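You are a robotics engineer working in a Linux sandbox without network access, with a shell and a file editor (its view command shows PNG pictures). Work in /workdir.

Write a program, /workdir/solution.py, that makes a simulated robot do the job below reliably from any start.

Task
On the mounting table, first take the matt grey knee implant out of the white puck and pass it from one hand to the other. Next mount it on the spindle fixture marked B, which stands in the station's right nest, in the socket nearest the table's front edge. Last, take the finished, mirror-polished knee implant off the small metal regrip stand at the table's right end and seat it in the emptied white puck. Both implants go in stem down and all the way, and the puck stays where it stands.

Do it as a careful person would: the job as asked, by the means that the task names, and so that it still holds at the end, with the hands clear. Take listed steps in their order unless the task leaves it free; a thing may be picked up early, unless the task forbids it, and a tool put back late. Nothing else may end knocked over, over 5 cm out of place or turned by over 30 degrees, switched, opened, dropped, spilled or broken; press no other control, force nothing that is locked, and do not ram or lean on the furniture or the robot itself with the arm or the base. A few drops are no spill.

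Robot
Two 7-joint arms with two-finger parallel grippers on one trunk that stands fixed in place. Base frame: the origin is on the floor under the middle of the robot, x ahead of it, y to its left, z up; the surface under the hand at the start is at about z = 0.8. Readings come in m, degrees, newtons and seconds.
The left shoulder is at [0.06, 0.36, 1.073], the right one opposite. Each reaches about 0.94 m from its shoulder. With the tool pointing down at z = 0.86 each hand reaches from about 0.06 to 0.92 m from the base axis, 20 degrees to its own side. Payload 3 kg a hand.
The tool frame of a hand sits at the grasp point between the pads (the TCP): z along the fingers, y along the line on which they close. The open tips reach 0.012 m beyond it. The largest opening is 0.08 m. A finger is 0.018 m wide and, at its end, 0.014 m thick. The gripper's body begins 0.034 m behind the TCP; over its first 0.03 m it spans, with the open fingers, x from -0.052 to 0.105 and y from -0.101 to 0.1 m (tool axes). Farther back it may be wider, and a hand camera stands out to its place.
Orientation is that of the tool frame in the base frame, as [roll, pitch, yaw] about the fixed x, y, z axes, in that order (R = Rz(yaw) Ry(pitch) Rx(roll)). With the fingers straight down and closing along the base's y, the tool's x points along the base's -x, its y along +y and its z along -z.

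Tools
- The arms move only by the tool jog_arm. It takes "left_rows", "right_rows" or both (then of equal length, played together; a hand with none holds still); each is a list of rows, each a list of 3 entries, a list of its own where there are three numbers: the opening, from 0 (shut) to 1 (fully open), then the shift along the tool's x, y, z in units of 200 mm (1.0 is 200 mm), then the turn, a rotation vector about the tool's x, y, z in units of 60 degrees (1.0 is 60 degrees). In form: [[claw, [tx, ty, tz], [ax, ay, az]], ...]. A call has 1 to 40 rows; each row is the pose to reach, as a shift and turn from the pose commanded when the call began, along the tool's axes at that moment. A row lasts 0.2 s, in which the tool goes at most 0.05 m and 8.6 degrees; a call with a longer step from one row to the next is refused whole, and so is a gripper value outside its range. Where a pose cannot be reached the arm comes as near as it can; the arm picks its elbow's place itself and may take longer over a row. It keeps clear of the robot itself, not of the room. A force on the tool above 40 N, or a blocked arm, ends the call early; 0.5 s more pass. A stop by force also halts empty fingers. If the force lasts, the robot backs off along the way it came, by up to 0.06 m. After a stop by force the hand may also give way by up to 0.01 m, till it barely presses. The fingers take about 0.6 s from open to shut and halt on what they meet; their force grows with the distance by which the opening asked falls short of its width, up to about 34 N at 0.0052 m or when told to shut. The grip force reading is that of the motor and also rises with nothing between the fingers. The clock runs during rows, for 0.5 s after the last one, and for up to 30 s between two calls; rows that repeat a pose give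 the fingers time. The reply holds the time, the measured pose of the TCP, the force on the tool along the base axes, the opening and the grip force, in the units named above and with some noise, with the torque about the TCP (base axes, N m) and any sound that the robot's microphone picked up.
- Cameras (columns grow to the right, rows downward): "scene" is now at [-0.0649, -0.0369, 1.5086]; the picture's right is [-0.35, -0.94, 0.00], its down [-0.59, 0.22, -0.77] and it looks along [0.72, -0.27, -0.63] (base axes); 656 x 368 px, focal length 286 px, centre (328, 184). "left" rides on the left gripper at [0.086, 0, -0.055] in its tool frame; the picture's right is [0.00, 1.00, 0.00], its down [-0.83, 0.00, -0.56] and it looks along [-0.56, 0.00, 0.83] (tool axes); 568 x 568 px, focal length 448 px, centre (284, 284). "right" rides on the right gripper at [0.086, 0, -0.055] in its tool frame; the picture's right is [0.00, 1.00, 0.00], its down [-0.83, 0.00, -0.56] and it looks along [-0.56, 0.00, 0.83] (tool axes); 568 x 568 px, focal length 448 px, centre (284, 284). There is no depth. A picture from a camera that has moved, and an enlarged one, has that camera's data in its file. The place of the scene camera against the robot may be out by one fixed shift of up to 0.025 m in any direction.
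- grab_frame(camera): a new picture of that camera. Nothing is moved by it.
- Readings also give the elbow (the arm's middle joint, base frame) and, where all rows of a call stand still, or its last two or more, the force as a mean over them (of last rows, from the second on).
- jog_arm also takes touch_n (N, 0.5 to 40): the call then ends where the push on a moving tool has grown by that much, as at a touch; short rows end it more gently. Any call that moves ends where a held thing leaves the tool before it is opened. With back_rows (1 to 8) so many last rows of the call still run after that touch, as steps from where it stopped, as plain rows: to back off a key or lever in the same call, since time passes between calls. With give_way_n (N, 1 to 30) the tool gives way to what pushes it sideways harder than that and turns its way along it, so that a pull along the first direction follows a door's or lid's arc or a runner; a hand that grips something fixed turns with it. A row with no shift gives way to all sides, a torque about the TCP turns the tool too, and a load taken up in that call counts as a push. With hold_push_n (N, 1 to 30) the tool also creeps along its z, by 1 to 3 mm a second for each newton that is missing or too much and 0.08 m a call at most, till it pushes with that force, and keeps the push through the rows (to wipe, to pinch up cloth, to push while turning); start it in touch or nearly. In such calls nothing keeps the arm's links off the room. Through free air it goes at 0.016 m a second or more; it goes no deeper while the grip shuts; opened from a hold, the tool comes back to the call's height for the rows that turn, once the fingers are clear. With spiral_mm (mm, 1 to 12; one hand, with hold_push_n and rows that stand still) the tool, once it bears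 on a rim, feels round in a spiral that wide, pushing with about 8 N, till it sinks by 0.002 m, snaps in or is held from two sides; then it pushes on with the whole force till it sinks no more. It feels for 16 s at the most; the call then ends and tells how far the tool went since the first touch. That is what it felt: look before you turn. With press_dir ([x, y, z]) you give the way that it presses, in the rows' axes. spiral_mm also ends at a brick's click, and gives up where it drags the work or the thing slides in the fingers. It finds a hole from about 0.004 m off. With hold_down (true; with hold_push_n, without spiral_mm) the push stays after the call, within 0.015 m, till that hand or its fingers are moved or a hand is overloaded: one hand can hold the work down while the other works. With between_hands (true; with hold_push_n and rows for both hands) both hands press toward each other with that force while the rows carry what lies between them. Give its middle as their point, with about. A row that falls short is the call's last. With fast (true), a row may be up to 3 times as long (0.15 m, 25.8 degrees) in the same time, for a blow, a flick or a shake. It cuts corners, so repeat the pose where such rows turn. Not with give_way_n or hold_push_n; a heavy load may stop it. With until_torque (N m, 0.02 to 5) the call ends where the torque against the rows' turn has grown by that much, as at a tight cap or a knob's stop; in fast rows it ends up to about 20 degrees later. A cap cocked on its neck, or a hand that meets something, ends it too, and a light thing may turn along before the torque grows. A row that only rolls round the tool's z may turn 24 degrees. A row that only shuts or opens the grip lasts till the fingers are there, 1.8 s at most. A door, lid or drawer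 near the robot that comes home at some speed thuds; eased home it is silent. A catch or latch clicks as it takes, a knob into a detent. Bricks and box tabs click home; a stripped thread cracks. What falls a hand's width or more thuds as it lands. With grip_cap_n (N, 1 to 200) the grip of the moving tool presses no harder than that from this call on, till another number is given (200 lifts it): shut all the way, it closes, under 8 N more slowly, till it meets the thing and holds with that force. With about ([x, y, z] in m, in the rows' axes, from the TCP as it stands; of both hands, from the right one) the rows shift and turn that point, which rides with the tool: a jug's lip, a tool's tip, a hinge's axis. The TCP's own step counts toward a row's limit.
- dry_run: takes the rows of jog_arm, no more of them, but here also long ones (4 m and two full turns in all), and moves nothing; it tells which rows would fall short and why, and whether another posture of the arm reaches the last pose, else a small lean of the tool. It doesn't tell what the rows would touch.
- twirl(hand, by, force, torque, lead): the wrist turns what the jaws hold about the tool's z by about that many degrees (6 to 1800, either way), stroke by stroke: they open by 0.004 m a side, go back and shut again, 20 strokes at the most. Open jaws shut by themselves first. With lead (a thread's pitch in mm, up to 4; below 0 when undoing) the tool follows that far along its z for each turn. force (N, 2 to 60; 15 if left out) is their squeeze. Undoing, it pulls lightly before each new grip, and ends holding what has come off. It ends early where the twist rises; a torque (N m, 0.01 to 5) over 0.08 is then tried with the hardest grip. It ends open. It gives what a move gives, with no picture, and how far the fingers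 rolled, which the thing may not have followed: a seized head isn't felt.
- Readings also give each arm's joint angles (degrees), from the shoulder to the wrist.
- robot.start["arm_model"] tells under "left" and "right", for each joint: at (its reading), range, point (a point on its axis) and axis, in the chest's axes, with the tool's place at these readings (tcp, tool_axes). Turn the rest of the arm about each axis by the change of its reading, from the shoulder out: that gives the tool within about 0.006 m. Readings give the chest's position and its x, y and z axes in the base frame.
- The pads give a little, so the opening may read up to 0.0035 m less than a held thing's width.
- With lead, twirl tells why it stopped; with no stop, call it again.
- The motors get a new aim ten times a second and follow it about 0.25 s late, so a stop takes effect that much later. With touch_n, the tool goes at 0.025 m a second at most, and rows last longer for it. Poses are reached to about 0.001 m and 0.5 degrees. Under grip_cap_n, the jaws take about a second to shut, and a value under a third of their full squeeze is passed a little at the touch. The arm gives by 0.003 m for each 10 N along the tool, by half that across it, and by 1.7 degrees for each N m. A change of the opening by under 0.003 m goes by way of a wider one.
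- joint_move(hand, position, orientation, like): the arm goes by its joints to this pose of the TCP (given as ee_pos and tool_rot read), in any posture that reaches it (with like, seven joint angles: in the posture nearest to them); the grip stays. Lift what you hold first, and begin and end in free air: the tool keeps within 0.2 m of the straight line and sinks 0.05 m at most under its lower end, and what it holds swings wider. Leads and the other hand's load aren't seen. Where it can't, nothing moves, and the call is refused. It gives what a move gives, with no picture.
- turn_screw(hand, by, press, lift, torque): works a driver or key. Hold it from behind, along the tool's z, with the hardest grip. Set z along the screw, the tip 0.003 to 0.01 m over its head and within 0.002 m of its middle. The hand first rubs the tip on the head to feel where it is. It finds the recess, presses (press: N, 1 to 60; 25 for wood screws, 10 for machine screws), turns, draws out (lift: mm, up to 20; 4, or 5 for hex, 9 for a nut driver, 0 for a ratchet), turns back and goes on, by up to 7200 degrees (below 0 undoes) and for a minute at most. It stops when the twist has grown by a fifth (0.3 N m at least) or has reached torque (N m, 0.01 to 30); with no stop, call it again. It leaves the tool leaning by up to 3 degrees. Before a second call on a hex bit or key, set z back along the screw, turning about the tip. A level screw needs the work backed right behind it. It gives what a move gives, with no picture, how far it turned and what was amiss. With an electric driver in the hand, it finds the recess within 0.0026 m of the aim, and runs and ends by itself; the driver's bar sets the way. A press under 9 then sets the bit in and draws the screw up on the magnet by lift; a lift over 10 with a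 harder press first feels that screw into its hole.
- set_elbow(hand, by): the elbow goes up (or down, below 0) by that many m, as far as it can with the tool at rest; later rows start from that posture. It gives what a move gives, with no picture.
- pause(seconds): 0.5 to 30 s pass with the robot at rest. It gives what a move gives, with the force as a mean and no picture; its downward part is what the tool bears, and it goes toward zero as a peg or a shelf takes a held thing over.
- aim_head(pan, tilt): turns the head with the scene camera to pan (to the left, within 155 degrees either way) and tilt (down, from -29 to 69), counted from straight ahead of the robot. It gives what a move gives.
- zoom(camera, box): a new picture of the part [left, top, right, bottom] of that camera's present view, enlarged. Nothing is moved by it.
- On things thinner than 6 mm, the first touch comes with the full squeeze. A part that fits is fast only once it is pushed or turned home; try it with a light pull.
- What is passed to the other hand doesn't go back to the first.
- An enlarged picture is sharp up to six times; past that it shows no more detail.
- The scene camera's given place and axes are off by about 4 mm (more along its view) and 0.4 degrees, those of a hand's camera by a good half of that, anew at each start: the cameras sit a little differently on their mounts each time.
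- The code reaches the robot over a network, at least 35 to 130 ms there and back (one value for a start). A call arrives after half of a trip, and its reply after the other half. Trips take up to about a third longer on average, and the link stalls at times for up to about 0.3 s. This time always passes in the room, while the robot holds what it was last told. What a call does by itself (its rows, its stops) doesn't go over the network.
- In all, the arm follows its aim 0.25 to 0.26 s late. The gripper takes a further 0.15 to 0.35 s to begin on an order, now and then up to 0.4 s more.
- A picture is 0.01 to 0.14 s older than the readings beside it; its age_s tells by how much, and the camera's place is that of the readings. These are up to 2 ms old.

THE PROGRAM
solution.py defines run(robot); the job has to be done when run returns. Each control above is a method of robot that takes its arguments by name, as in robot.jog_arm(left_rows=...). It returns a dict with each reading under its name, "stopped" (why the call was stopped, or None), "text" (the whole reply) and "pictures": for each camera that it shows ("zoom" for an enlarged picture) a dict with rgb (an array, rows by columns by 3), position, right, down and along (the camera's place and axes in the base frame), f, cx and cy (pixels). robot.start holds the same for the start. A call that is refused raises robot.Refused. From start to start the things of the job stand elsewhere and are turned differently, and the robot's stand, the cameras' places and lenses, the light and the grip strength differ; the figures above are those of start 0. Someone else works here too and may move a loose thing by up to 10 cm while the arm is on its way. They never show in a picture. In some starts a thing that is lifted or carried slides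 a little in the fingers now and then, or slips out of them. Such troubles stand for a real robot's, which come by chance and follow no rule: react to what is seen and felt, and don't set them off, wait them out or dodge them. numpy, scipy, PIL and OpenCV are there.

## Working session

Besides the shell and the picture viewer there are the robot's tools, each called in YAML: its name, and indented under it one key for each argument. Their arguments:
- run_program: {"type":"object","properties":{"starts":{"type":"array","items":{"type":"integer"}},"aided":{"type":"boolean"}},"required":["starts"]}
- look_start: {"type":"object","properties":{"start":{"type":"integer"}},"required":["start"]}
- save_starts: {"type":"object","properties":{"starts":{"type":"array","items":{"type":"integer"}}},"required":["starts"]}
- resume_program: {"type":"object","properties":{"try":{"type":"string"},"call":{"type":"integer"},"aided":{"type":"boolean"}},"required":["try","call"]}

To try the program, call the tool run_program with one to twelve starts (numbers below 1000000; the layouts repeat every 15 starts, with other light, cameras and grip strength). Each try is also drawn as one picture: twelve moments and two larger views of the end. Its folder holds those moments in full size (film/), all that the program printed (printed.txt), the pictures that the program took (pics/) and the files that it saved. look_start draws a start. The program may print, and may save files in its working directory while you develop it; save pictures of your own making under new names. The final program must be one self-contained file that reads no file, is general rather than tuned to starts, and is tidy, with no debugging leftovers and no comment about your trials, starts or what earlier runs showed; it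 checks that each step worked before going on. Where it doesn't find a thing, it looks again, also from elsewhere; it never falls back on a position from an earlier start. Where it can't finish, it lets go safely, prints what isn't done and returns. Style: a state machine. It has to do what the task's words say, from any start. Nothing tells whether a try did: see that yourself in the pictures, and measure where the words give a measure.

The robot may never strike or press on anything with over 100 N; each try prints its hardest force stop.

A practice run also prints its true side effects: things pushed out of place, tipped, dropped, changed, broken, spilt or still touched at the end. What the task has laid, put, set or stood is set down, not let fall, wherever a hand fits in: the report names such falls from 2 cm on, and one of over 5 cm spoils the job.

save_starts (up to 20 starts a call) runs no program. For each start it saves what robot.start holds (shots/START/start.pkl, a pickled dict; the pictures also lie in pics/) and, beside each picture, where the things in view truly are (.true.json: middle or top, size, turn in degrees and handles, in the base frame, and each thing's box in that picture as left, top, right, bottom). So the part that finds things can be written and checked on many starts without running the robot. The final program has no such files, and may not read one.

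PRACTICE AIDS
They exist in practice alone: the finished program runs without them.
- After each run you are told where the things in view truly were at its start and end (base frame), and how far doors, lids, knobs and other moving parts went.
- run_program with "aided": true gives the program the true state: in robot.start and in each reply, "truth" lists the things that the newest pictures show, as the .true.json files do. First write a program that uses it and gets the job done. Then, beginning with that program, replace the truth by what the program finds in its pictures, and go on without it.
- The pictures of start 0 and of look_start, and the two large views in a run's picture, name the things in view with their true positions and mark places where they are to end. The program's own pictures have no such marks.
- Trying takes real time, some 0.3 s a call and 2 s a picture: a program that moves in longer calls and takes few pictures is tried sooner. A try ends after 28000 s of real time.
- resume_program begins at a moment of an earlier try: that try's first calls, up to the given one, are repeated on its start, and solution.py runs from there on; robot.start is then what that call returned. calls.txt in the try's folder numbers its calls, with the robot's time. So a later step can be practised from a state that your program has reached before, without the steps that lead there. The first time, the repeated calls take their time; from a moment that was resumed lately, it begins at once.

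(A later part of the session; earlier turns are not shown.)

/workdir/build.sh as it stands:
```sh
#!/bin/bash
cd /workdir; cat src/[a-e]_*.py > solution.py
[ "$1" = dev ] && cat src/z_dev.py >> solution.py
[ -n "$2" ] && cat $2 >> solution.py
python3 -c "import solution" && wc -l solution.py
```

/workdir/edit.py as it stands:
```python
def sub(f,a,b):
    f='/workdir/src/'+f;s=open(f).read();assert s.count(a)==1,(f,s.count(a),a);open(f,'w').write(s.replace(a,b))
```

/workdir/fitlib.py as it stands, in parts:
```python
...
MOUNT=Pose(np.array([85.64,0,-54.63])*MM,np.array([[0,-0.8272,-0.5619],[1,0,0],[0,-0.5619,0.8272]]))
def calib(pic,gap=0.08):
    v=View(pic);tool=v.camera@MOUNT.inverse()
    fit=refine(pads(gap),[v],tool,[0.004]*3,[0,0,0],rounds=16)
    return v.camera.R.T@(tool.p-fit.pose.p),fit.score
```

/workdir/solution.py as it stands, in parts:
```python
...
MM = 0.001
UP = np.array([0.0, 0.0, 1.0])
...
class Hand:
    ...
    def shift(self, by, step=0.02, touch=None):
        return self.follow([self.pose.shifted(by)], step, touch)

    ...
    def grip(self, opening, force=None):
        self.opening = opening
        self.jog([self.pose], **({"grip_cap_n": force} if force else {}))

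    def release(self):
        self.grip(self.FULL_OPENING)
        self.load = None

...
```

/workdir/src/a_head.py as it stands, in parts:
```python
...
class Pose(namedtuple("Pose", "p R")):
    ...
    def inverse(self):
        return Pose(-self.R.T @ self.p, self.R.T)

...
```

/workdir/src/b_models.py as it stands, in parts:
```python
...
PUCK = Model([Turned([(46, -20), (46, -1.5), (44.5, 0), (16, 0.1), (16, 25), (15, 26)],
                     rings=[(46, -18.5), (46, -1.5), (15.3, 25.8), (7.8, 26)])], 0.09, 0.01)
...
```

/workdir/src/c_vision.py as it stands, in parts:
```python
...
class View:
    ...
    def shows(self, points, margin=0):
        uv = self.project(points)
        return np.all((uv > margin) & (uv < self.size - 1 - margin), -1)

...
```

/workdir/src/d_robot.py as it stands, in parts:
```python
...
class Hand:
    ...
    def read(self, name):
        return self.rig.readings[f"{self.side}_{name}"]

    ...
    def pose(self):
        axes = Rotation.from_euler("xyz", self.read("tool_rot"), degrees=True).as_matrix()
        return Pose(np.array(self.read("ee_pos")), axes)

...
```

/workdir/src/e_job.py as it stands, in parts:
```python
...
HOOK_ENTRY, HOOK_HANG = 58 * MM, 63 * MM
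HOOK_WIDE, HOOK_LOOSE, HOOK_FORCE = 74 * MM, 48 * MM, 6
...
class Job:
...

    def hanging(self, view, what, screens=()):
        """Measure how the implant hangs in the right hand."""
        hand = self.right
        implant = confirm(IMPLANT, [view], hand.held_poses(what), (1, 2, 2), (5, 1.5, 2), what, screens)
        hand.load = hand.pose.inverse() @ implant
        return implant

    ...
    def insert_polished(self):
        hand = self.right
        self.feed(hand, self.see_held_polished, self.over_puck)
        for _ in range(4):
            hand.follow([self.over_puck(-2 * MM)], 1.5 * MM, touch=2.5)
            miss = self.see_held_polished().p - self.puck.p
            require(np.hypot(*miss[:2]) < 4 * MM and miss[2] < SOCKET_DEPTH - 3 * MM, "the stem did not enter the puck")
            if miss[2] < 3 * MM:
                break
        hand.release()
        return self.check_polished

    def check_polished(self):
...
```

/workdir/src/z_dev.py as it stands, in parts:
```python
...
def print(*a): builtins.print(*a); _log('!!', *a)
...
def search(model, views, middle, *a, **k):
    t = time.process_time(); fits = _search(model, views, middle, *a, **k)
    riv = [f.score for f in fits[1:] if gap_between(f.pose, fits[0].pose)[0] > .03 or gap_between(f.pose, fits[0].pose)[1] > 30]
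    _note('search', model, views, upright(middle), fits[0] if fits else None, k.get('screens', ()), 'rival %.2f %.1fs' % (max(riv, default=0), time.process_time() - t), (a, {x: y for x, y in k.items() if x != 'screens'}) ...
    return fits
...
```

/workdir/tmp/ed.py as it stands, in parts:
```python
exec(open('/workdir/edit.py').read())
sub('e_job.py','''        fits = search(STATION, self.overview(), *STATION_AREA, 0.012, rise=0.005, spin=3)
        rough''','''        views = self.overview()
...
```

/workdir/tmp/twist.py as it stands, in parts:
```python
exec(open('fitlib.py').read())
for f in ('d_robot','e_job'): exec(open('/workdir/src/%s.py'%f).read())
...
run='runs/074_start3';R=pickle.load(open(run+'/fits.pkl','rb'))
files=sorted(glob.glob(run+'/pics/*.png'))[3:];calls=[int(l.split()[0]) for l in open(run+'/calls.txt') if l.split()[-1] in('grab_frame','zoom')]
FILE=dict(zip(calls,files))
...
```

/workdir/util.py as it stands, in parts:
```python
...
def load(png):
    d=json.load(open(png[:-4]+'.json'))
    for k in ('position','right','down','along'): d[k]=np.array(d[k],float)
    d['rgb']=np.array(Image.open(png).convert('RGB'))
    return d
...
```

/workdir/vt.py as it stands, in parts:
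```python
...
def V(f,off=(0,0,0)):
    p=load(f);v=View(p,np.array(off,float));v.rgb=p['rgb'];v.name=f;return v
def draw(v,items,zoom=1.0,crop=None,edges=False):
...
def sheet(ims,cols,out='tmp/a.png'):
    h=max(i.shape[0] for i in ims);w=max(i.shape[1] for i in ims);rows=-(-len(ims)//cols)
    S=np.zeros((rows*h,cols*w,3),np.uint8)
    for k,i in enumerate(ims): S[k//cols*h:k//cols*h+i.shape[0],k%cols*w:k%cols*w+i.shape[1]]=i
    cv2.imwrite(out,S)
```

run_program:
  starts: [5112,19993,34514,72720,99106,168167,234573,420439,535355,666666,757582,924698]

```text
start 5112: the program ran to its end; ended at 255 s after 116 calls; force stops 0; side effects: none; picture: runs/080_start5112/film.png
truly, at the start (base frame, m): matt knee implant middle [0.422, -0.3, 0.859], turned -90.0 degrees; fixture B socket 1 top [0.745, -0.01, 1.03], turned -110.0 degrees; polished knee implant middle [0.595, -0.65, 1.029], turned -30.0 degrees; white puck socket top [0.422, -0.3, 0.82], turned -90.0 degrees; spindle fixture middle [0.8, -0.01, 1.19], turned -90.0 degrees
truly, at the end (base frame, m): matt knee implant middle [0.746, -0.01, 1.069], turned -99.0 degrees; fixture B socket 1 top [0.745, -0.01, 1.03], turned -110.0 degrees; polished knee implant middle [0.422, -0.302, 0.859], turned 30.0 degrees; white puck socket top [0.422, -0.3, 0.82], turned -90.0 degrees; catch tray middle [0.587, -0.02, 0.807], turned -90.0 degrees; right turning nest middle [0.8, -0.01, 0.959], turned to -0.0 degrees (shut 0.0, open 360.0); spindle fixture middle [0.8, -0.01, 1.19], turned -90.0 degrees; left turning nest middle [0.8, 0.31, 0.959], turned to 0.0 degrees (shut 0.0, open 360.0); spindle fixture middle [0.8, 0.31, 1.19], turned -90.0 degrees; middle table drawer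 middle [0.52, 0.257, 0.665], slid to 0.0 (shut 0.0, open 0.38)
truly, parts that move: right turning nest turns from 0 (shut) to 360 (open) degrees: -0 at the start, -0 to -0 on the way, -0 at the end; left turning nest turns from 0 (shut) to 360 (open) degrees: 0 at the start, 0 to 0 on the way, 0 at the end; middle table drawer slides from 0 (shut) to 380 (open) mm: 0 at the start, 0 to 0 on the way, 0 at the end; right table drawer slides from 0 (shut) to 380 (open) mm: 0 at the start, 0 to 0 on the way, 0 at the end
The job is done.

start 19993: the program ran to its end; ended at 241 s after 111 calls; force stops 0; side effects: none; picture: runs/080_start19993/film.png
truly, at the start (base frame, m): matt knee implant middle [0.56, -0.3, 0.859], turned -90.0 degrees; fixture B socket 1 top [0.845, -0.01, 1.03], turned -110.0 degrees; polished knee implant middle [0.695, -0.65, 1.029], turned -30.0 degrees; white puck socket top [0.56, -0.3, 0.82], turned -90.0 degrees; spindle fixture middle [0.9, -0.01, 1.19], turned -90.0 degrees
truly, at the end (base frame, m): matt knee implant middle [0.846, -0.01, 1.069], turned -102.0 degrees; fixture B socket 1 top [0.845, -0.01, 1.03], turned -110.0 degrees; polished knee implant middle [0.56, -0.3, 0.859], turned 30.0 degrees; white puck socket top [0.56, -0.299, 0.82], turned -90.0 degrees; catch tray middle [0.725, -0.02, 0.807], turned -90.0 degrees; right turning nest middle [0.9, -0.01, 0.959], turned to 0.1 degrees (shut 0.0, open 360.0); catch tray middle [0.725, 0.3, 0.807], turned -90.0 degrees; spindle fixture middle [0.9, -0.01, 1.19], turned -90.0 degrees; left turning nest middle [0.9, 0.31, 0.959], turned to 0.0 degrees (shut 0.0, open 360.0); spindle fixture middle [0.9, 0.31, 1.19], turned -90.0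 degrees; middle table drawer middle [0.62, 0.257, 0.665], slid to 0.0 (shut 0.0, open 0.38)
truly, parts that move: right turning nest turns from 0 (shut) to 360 (open) degrees: -0 at the start, -0 to 0.1 on the way, 0.1 at the end; left turning nest turns from 0 (shut) to 360 (open) degrees: 0 at the start, 0 to 0 on the way, 0 at the end; middle table drawer slides from 0 (shut) to 380 (open) mm: 0 at the start, 0 to 0 on the way, 0 at the end; right table drawer slides from 0 (shut) to 380 (open) mm: 0 at the start, 0 to 0 on the way, 0 at the end
The job is done.

start 34514: the program ran to its end; ended at 220 s after 96 calls; force stops 0; side effects: none; picture: runs/080_start34514/film.png
truly, at the start (base frame, m): matt knee implant middle [0.454, -0.3, 0.859], turned -90.0 degrees; fixture B socket 1 top [0.745, -0.01, 1.03], turned -110.0 degrees; polished knee implant middle [0.595, -0.65, 1.029], turned -30.0 degrees; white puck socket top [0.454, -0.3, 0.82], turned -90.0 degrees; spindle fixture middle [0.8, -0.01, 1.19], turned -90.0 degrees
truly, at the end (base frame, m): matt knee implant middle [0.746, -0.011, 1.069], turned -95.0 degrees; fixture B socket 1 top [0.745, -0.01, 1.03], turned -110.0 degrees; polished knee implant middle [0.454, -0.301, 0.859], turned 29.0 degrees; white puck socket top [0.454, -0.3, 0.82], turned -90.0 degrees; catch tray middle [0.619, -0.02, 0.807], turned -90.0 degrees; right turning nest middle [0.8, -0.01, 0.959], turned to -0.0 degrees (shut 0.0, open 360.0); catch tray middle [0.619, 0.3, 0.807], turned -90.0 degrees; spindle fixture middle [0.8, -0.01, 1.19], turned -90.0 degrees; left turning nest middle [0.8, 0.31, 0.959], turned to 0.0 degrees (shut 0.0, open 360.0); spindle fixture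 middle [0.8, 0.31, 1.19], turned -90.0 degrees; middle table drawer middle [0.52, 0.257, 0.665], slid to 0.0 (shut 0.0, open 0.38)
truly, parts that move: right turning nest turns from 0 (shut) to 360 (open) degrees: -0 at the start, -0 to -0 on the way, -0 at the end; left turning nest turns from 0 (shut) to 360 (open) degrees: 0 at the start, 0 to 0 on the way, 0 at the end; middle table drawer slides from 0 (shut) to 380 (open) mm: 0 at the start, 0 to 0 on the way, 0 at the end; right table drawer slides from 0 (shut) to 380 (open) mm: 0 at the start, 0 to 0 on the way, 0 at the end
The job is done.

start 72720: the program ran to its end; ended at 263 s after 119 calls; force stops 0; side effects: none; picture: runs/080_start72720/film.png
truly, at the start (base frame, m): matt knee implant middle [0.53, -0.3, 0.859], turned -90.0 degrees; fixture B socket 1 top [0.845, -0.01, 1.03], turned -110.0 degrees; polished knee implant middle [0.695, -0.65, 1.029], turned -30.0 degrees; white puck socket top [0.53, -0.3, 0.82], turned -90.0 degrees; spindle fixture middle [0.9, -0.01, 1.19], turned -90.0 degrees
truly, at the end (base frame, m): matt knee implant middle [0.846, -0.01, 1.069], turned -100.0 degrees; fixture B socket 1 top [0.845, -0.01, 1.03], turned -110.0 degrees; polished knee implant middle [0.53, -0.299, 0.859], turned 30.0 degrees; white puck socket top [0.53, -0.299, 0.82], turned -90.0 degrees; catch tray middle [0.695, -0.02, 0.807], turned -90.0 degrees; right turning nest middle [0.9, -0.01, 0.959], turned to 0.0 degrees (shut 0.0, open 360.0); spindle fixture middle [0.9, -0.01, 1.19], turned -90.0 degrees; left turning nest middle [0.9, 0.31, 0.959], turned to 0.0 degrees (shut 0.0, open 360.0); spindle fixture middle [0.9, 0.31, 1.19],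 turned -90.0 degrees; middle table drawer middle [0.62, 0.257, 0.665], slid to 0.0 (shut 0.0, open 0.38)
truly, parts that move: right turning nest turns from 0 (shut) to 360 (open) degrees: -0 at the start, -0 to -0 on the way, 0 at the end; left turning nest turns from 0 (shut) to 360 (open) degrees: 0 at the start, 0 to 0 on the way, 0 at the end; middle table drawer slides from 0 (shut) to 380 (open) mm: 0 at the start, 0 to 0 on the way, 0 at the end; right table drawer slides from 0 (shut) to 380 (open) mm: 0 at the start, 0 to 0 on the way, 0 at the end
The job is done.

start 99106: the program ran to its end; ended at 213 s after 95 calls; force stops 0; side effects: none; picture: runs/080_start99106/film.png
truly, at the start (base frame, m): matt knee implant middle [0.465, -0.3, 0.859], turned -90.0 degrees; fixture B socket 1 top [0.795, -0.01, 1.03], turned -110.0 degrees; polished knee implant middle [0.645, -0.65, 1.029], turned -30.0 degrees; white puck socket top [0.465, -0.3, 0.82], turned -90.0 degrees
truly, at the end (base frame, m): matt knee implant middle [0.795, -0.01, 1.069], turned -97.0 degrees; fixture B socket 1 top [0.795, -0.01, 1.03], turned -110.0 degrees; polished knee implant middle [0.465, -0.302, 0.859], turned 30.0 degrees; white puck socket top [0.465, -0.3, 0.82], turned -90.0 degrees; catch tray middle [0.63, -0.02, 0.807], turned -90.0 degrees; right turning nest middle [0.85, -0.01, 0.959], turned to 0.0 degrees (shut 0.0, open 360.0); spindle fixture middle [0.85, -0.01, 1.19], turned -90.0 degrees; left turning nest middle [0.85, 0.31, 0.959], turned to 0.0 degrees (shut 0.0, open 360.0); spindle fixture middle [0.85, 0.31, 1.19], turned -90.0 degrees; middle table drawer middle [0.57, 0.257, 0.665], slid to 0.0 (shut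 0.0, open 0.38)
truly, parts that move: right turning nest turns from 0 (shut) to 360 (open) degrees: -0 at the start, -0 to -0 on the way, 0 at the end; left turning nest turns from 0 (shut) to 360 (open) degrees: 0 at the start, 0 to 0 on the way, 0 at the end; middle table drawer slides from 0 (shut) to 380 (open) mm: 0 at the start, 0 to 0 on the way, 0 at the end; right table drawer slides from 0 (shut) to 380 (open) mm: 0 at the start, 0 to 0 on the way, 0 at the end
The job is done.

start 168167: the program ran to its end; ended at 241 s after 107 calls; force stops 0; side effects: none; picture: runs/080_start168167/film.png
truly, at the start (base frame, m): matt knee implant middle [0.578, -0.3, 0.859], turned -90.0 degrees; fixture B socket 1 top [0.795, -0.01, 1.03], turned -110.0 degrees; polished knee implant middle [0.645, -0.65, 1.029], turned -30.0 degrees; white puck socket top [0.578, -0.3, 0.82], turned -90.0 degrees; spindle fixture middle [0.85, -0.01, 1.19], turned -90.0 degrees
truly, at the end (base frame, m): matt knee implant middle [0.795, -0.01, 1.069], turned -97.0 degrees; fixture B socket 1 top [0.795, -0.01, 1.03], turned -110.0 degrees; polished knee implant middle [0.577, -0.3, 0.859], turned 30.0 degrees; white puck socket top [0.578, -0.3, 0.82], turned -90.0 degrees; right turning nest middle [0.85, -0.01, 0.959], turned to -0.0 degrees (shut 0.0, open 360.0); catch tray middle [0.743, -0.02, 0.807], turned -90.0 degrees; spindle fixture middle [0.85, -0.01, 1.19], turned -90.0 degrees; catch tray middle [0.743, 0.3, 0.807], turned -90.0 degrees; left turning nest middle [0.85, 0.31, 0.959], turned to 0.0 degrees (shut 0.0, open 360.0); spindle fixture middle [0.85, 0.31, 1.19], turned -90.0 degrees; middle table drawer middle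 [0.57, 0.257, 0.665], slid to 0.0 (shut 0.0, open 0.38)
truly, parts that move: right turning nest turns from 0 (shut) to 360 (open) degrees: -0 at the start, -0 to -0 on the way, -0 at the end; left turning nest turns from 0 (shut) to 360 (open) degrees: 0 at the start, 0 to 0 on the way, 0 at the end; middle table drawer slides from 0 (shut) to 380 (open) mm: 0 at the start, 0 to 0 on the way, 0 at the end; right table drawer slides from 0 (shut) to 380 (open) mm: 0 at the start, 0 to 0 on the way, 0 at the end
The job is done.

start 234573: the program ran to its end; ended at 208 s after 95 calls; force stops 0; side effects: none; picture: runs/080_start234573/film.png
truly, at the start (base frame, m): matt knee implant middle [0.447, -0.3, 0.859], turned -90.0 degrees; fixture B socket 1 top [0.795, -0.01, 1.03], turned -110.0 degrees; polished knee implant middle [0.645, -0.65, 1.029], turned -30.0 degrees; white puck socket top [0.447, -0.3, 0.82], turned -90.0 degrees
truly, at the end (base frame, m): matt knee implant middle [0.795, -0.01, 1.069], turned -99.0 degrees; fixture B socket 1 top [0.795, -0.01, 1.03], turned -110.0 degrees; polished knee implant middle [0.448, -0.3, 0.859], turned 30.0 degrees; white puck socket top [0.447, -0.3, 0.82], turned -90.0 degrees; catch tray middle [0.612, -0.02, 0.807], turned -90.0 degrees; right turning nest middle [0.85, -0.01, 0.959], turned to 0.0 degrees (shut 0.0, open 360.0); spindle fixture middle [0.85, -0.01, 1.19], turned -90.0 degrees; left turning nest middle [0.85, 0.31, 0.959], turned to 0.0 degrees (shut 0.0, open 360.0); spindle fixture middle [0.85, 0.31, 1.19], turned -90.0 degrees; middle table drawer middle [0.57, 0.257, 0.665], slid to 0.0 (shut 0.0, open 0.38)
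truly, parts that move: right turning nest turns from 0 (shut) to 360 (open) degrees: -0 at the start, -0 to -0 on the way, 0 at the end; left turning nest turns from 0 (shut) to 360 (open) degrees: 0 at the start, 0 to 0 on the way, 0 at the end; middle table drawer slides from 0 (shut) to 380 (open) mm: 0 at the start, 0 to 0 on the way, 0 at the end; right table drawer slides from 0 (shut) to 380 (open) mm: 0 at the start, 0 to 0 on the way, 0 at the end
The job is done.

start 420439: the program ran to its end; ended at 235 s after 105 calls; force stops 0; side effects: none; picture: runs/080_start420439/film.png
truly, at the start (base frame, m): matt knee implant middle [0.452, -0.3, 0.859], turned -90.0 degrees; fixture B socket 1 top [0.795, -0.01, 1.03], turned -110.0 degrees; polished knee implant middle [0.645, -0.65, 1.029], turned -30.0 degrees; white puck socket top [0.452, -0.3, 0.82], turned -90.0 degrees; spindle fixture middle [0.85, -0.01, 1.19], turned -90.0 degrees
truly, at the end (base frame, m): matt knee implant middle [0.796, -0.01, 1.069], turned -99.0 degrees; fixture B socket 1 top [0.795, -0.01, 1.03], turned -110.0 degrees; polished knee implant middle [0.452, -0.3, 0.859], turned 30.0 degrees; white puck socket top [0.452, -0.3, 0.82], turned -90.0 degrees; catch tray middle [0.617, -0.02, 0.807], turned -90.0 degrees; right turning nest middle [0.85, -0.01, 0.959], turned to -0.0 degrees (shut 0.0, open 360.0); spindle fixture middle [0.85, -0.01, 1.19], turned -90.0 degrees; left turning nest middle [0.85, 0.31, 0.959], turned to 0.0 degrees (shut 0.0, open 360.0); spindle fixture middle [0.85, 0.31, 1.19], turned -90.0 degrees; middle table drawer middle [0.57, 0.257, 0.665], slid to 0.0 (shut 0.0, open 0.38)
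truly, parts that move: right turning nest turns from 0 (shut) to 360 (open) degrees: -0 at the start, -0 to -0 on the way, -0 at the end; left turning nest turns from 0 (shut) to 360 (open) degrees: 0 at the start, 0 to 0 on the way, 0 at the end; middle table drawer slides from 0 (shut) to 380 (open) mm: 0 at the start, 0 to 0 on the way, 0 at the end; right table drawer slides from 0 (shut) to 380 (open) mm: 0 at the start, 0 to 0 on the way, 0 at the end
The job is done.

start 535355: the program ran to its end; ended at 287 s after 132 calls; force stops 0; side effects: none; picture: runs/080_start535355/film.png
truly, at the start (base frame, m): matt knee implant middle [0.505, -0.3, 0.859], turned -90.0 degrees; fixture B socket 1 top [0.845, -0.01, 1.03], turned -110.0 degrees; polished knee implant middle [0.695, -0.65, 1.029], turned -30.0 degrees; white puck socket top [0.505, -0.3, 0.82], turned -90.0 degrees; spindle fixture middle [0.9, -0.01, 1.19], turned -90.0 degrees
truly, at the end (base frame, m): matt knee implant middle [0.845, -0.01, 1.069], turned -96.0 degrees; fixture B socket 1 top [0.845, -0.01, 1.03], turned -110.0 degrees; polished knee implant middle [0.505, -0.3, 0.859], turned 30.0 degrees; white puck socket top [0.505, -0.3, 0.82], turned -90.0 degrees; catch tray middle [0.67, -0.02, 0.807], turned -90.0 degrees; right turning nest middle [0.9, -0.01, 0.959], turned to -0.0 degrees (shut 0.0, open 360.0); spindle fixture middle [0.9, -0.01, 1.19], turned -90.0 degrees; left turning nest middle [0.9, 0.31, 0.959], turned to 0.0 degrees (shut 0.0, open 360.0); spindle fixture middle [0.9, 0.31, 1.19], turned -90.0 degrees; middle table drawer middle [0.62, 0.257, 0.665], slid to 0.0 (shut 0.0, open 0.38)
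truly, parts that move: right turning nest turns from 0 (shut) to 360 (open) degrees: -0 at the start, -0 to -0 on the way, -0 at the end; left turning nest turns from 0 (shut) to 360 (open) degrees: 0 at the start, 0 to 0 on the way, 0 at the end; middle table drawer slides from 0 (shut) to 380 (open) mm: 0 at the start, 0 to 0 on the way, 0 at the end; right table drawer slides from 0 (shut) to 380 (open) mm: 0 at the start, 0 to 0 on the way, 0 at the end
The job is done.

start 666666: the program ran to its end; ended at 226 s after 103 calls; force stops 0; side effects: none; picture: runs/080_start666666/film.png
truly, at the start (base frame, m): matt knee implant middle [0.552, -0.25, 0.859], turned -90.0 degrees; fixture B socket 1 top [0.745, 0.04, 1.03], turned -110.0 degrees; polished knee implant middle [0.595, -0.6, 1.029], turned -30.0 degrees; white puck socket top [0.552, -0.25, 0.82], turned -90.0 degrees; spindle fixture middle [0.8, 0.04, 1.19], turned -90.0 degrees
truly, at the end (base frame, m): matt knee implant middle [0.746, 0.04, 1.069], turned -96.0 degrees; fixture B socket 1 top [0.745, 0.04, 1.03], turned -110.0 degrees; polished knee implant middle [0.552, -0.25, 0.859], turned 30.0 degrees; white puck socket top [0.552, -0.25, 0.82], turned -90.0 degrees; right turning nest middle [0.8, 0.04, 0.959], turned to 0.0 degrees (shut 0.0, open 360.0); catch tray middle [0.717, 0.03, 0.807], turned -90.0 degrees; spindle fixture middle [0.8, 0.04, 1.19], turned -90.0 degrees; left turning nest middle [0.8, 0.36, 0.959], turned to 0.0 degrees (shut 0.0, open 360.0); catch tray middle [0.717, 0.35, 0.807], turned -90.0 degrees; spindle fixture middle [0.8, 0.36, 1.19], turned -90.0 degrees; middle table drawer middle [0.52, 0.307, 0.665], slid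 to 0.0 (shut 0.0, open 0.38); carrier puck middle [0.552, -0.25, 0.823], turned -90.0 degrees
truly, parts that move: right turning nest turns from 0 (shut) to 360 (open) degrees: -0 at the start, -0 to -0 on the way, 0 at the end; left turning nest turns from 0 (shut) to 360 (open) degrees: 0 at the start, 0 to 0 on the way, 0 at the end; middle table drawer slides from 0 (shut) to 380 (open) mm: 0 at the start, 0 to 0 on the way, 0 at the end; right table drawer slides from 0 (shut) to 380 (open) mm: 0 at the start, 0 to 0 on the way, 0 at the end
The job is done.

start 757582: the program ran to its end; ended at 254 s after 116 calls; force stops 0; side effects: none; picture: runs/080_start757582/film.png
truly, at the start (base frame, m): matt knee implant middle [0.536, -0.25, 0.859], turned -90.0 degrees; fixture B socket 1 top [0.845, 0.04, 1.03], turned -110.0 degrees; polished knee implant middle [0.695, -0.6, 1.029], turned -30.0 degrees; white puck socket top [0.536, -0.25, 0.82], turned -90.0 degrees
truly, at the end (base frame, m): matt knee implant middle [0.845, 0.04, 1.069], turned -93.0 degrees; fixture B socket 1 top [0.845, 0.04, 1.03], turned -110.0 degrees; polished knee implant middle [0.529, -0.253, 0.859], turned 30.0 degrees; white puck socket top [0.53, -0.253, 0.82], turned -90.0 degrees; catch tray middle [0.701, 0.03, 0.807], turned -90.0 degrees; right turning nest middle [0.9, 0.04, 0.959], turned to -0.0 degrees (shut 0.0, open 360.0); spindle fixture middle [0.9, 0.04, 1.19], turned -90.0 degrees; catch tray middle [0.701, 0.35, 0.807], turned -90.0 degrees; left turning nest middle [0.9, 0.36, 0.959], turned to 0.0 degrees (shut 0.0, open 360.0); spindle fixture middle [0.9, 0.36, 1.19], turned -90.0 degrees; middle table drawer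 middle [0.62, 0.307, 0.665], slid to 0.0 (shut 0.0, open 0.38); carrier puck middle [0.53, -0.253, 0.823], turned -90.0 degrees
truly, parts that move: right turning nest turns from 0 (shut) to 360 (open) degrees: -0 at the start, -0 to -0 on the way, -0 at the end; left turning nest turns from 0 (shut) to 360 (open) degrees: 0 at the start, 0 to 0 on the way, 0 at the end; middle table drawer slides from 0 (shut) to 380 (open) mm: 0 at the start, 0 to 0 on the way, 0 at the end; right table drawer slides from 0 (shut) to 380 (open) mm: 0 at the start, 0 to 0 on the way, 0 at the end
The job is done.

start 924698: the program ran to its end; ended at 238 s after 104 calls; force stops 0; side effects: none; picture: runs/080_start924698/film.png
truly, at the start (base frame, m): matt knee implant middle [0.428, -0.35, 0.859], turned -90.0 degrees; fixture B socket 1 top [0.745, -0.06, 1.03], turned -110.0 degrees; polished knee implant middle [0.595, -0.7, 1.029], turned -30.0 degrees; white puck socket top [0.428, -0.35, 0.82], turned -90.0 degrees
truly, at the end (base frame, m): matt knee implant middle [0.745, -0.061, 1.069], turned -108.0 degrees; fixture B socket 1 top [0.745, -0.06, 1.03], turned -110.0 degrees; polished knee implant middle [0.428, -0.35, 0.859], turned 30.0 degrees; white puck socket top [0.428, -0.35, 0.82], turned -90.0 degrees; catch tray middle [0.593, -0.07, 0.807], turned -90.0 degrees; right turning nest middle [0.8, -0.06, 0.959], turned to 0.0 degrees (shut 0.0, open 360.0); spindle fixture middle [0.8, -0.06, 1.19], turned -90.0 degrees; left turning nest middle [0.8, 0.26, 0.959], turned to 0.0 degrees (shut 0.0, open 360.0); spindle fixture middle [0.8, 0.26, 1.19], turned -90.0 degrees; middle table drawer middle [0.52, 0.207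, 0.665], slid to 0.0 (shut 0.0, open 0.38)
truly, parts that move: right turning nest turns from 0 (shut) to 360 (open) degrees: -0 at the start, -0 to -0 on the way, 0 at the end; left turning nest turns from 0 (shut) to 360 (open) degrees: 0 at the start, 0 to 0 on the way, 0 at the end; middle table drawer slides from 0 (shut) to 380 (open) mm: 0 at the start, 0 to 0 on the way, 0 at the end; right table drawer slides from 0 (shut) to 380 (open) mm: 0 at the start, 0 to 0 on the way, 0 at the end
The job is done.
```

```bash
cd /workdir; cat > tmp/puck.py <<'EOF'
exec(open('fitlib.py').read())
run='runs/'+sys.argv[1]
files=sorted(glob.glob(run+'/pics/*.png'))[3:];calls=[int(l.split()[0]) for l in open(run+'/calls.txt') if l.split()[-1] in('grab_frame','zoom')]
off,s=calib(load([f for f in files if 'right' in f][0]));p0=np.array(eval(sys.argv[2]));ims=[]
for c,f in zip(calls,files):
    if 'right' not in f: continue
    v=V(f,off)
    if not v.shows(p0[None],20)[0] or np.linalg.norm(v.camera.p-p0)>0.33: continue
    fit=search(PUCK,[v],p0,0.015,0.002)[0];tool=v.camera@MOUNT.inverse()
    print(c,'puck',((fit.pose.p-p0)*1000).round(1),'%.2f'%fit.score,'tcp',((tool.p-p0)*1000).round(1))
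    im=draw(v,[],256,(p0+[0,0,.03],0.13));cv2.putText(im,str(c),(4,40),0,.7,(0,255,255),2);ims.append(im[:255,:255])
sheet(ims,5)
EOF
python3 tmp/puck.py 080_start757582 '[0.536,-0.25,0.82]'; tail -30 runs/080_start757582/calls.txt | tr '\n' ';'
```

```text
19 puck [0.6 1.2 0. ] 0.47 tcp [  3.3 -65.2 201.3]
21 puck [-0.3  0.7  0. ] 0.36 tcp [ 81.2  -3.  197. ]
23 puck [-0.6  0.3  0. ] 0.34 tcp [  2.8   1.2 118.4]
26 puck [-0.1  0.1  0. ] 0.37 tcp [ 1.5 -0.3 56.3]
32 puck [-0.5  0.3  0. ] 0.48 tcp [  1.8   0.9 117.7]
103 puck [-0.1 -0.9  0. ] 0.65 tcp [  0.3   1.7 233.6]
106 puck [ 0.1 -0.9  0. ] 0.52 tcp [-1.7  0.  96.7]
109 puck [-0.4 -0.5  0. ] 0.37 tcp [-1.4  1.  62.4]
113 puck [-5.7 -1.7  0. ] 0.37 tcp [  6.6 -88.6 199.7]
115 puck [-6.8 -2.1  0. ] 0.38 tcp [ 85.6 -21.9 198.2]
87 175.7 s jog_arm;88 175.8 s grab_frame;89 178.9 s jog_arm;90 178.9 s grab_frame;91 191.6 s jog_arm;92 191.7 s grab_frame;93 194.2 s jog_arm;94 196.8 s jog_arm;95 196.9 s grab_frame;96 198.5 s jog_arm;97 201.1 s jog_arm;98 202.9 s jog_arm;99 205.4 s jog_arm;100 208.3 s jog_arm;101 208.4 s grab_frame;102 213.7 s jog_arm;103 213.8 s grab_frame;104 217.2 s jog_arm;105 218.3 s jog_arm;106 218.4 s grab_frame;107 226.2 s jog_arm;108 230.2 s jog_arm;109 230.2 s grab_frame;110 232.8 s jog_arm;111 234.9 s jog_arm;112 241.1 s jog_arm;113 241.2 s grab_frame;114 244.9 s jog_arm;115 244.9 s grab_frame;116 254.4 s jog_arm;
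```

View /workdir/tmp/a.png

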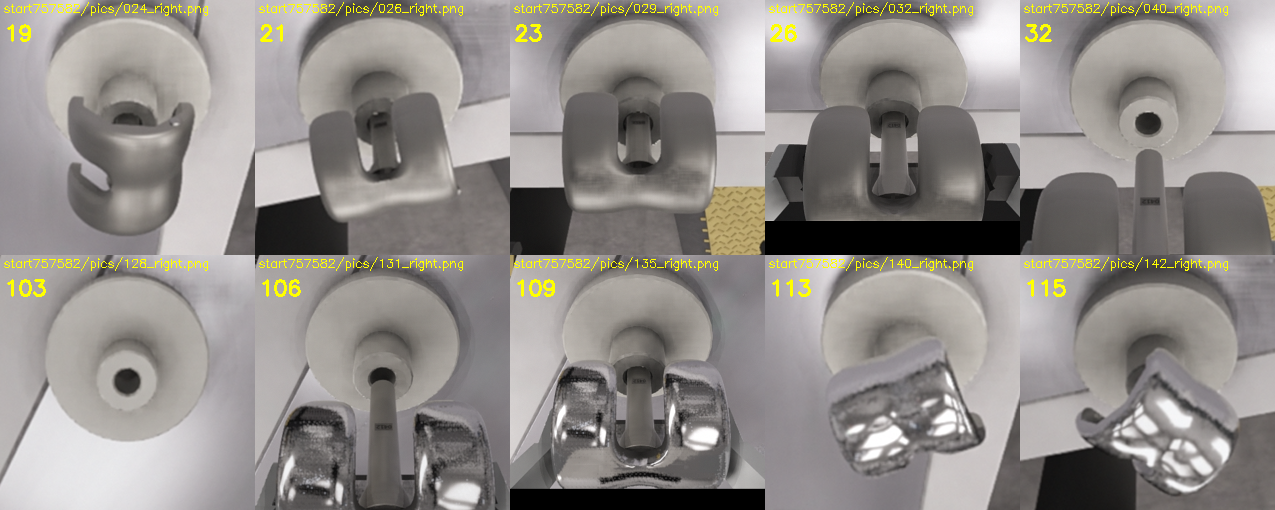

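```bash
cd /workdir; python3 - <<'EOF'
from edit import sub
sub('e_job.py','''            if miss[2] < 3 * MM:
                break
        hand.release()
        return self.check_polished
''','''            if miss[2] < 3 * MM:
                break
        self.unhook(self.puck)
        return self.check_polished
''')
sub('e_job.py','''    def hanging(self, view, what, screens=()):''','''    def unhook(self, holder):
        """The pads sink clear of the top plate before they part, so that they drag nothing along."""
        hand = self.right
        hand.grip(HOOK_LOOSE)
        hand.shift((holder.p[2] + HOOK_ENTRY - hand.pose.p[2]) * UP, 0.002, touch=3)
        hand.release()

    def hanging(self, view, what, screens=()):''')
EOF
./build.sh; diff final_v2.py solution.py
```

```text
1155 solution.py
824a825,831
>     def unhook(self, holder):
>         """The pads sink clear of the top plate before they part, so that they drag nothing along."""
>         hand = self.right
>         hand.grip(HOOK_LOOSE)
>         hand.shift((holder.p[2] + HOOK_ENTRY - hand.pose.p[2]) * UP, 0.002, touch=3)
>         hand.release()
> 
1090c1097
<         hand.release()
---
>         self.unhook(self.puck)
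```

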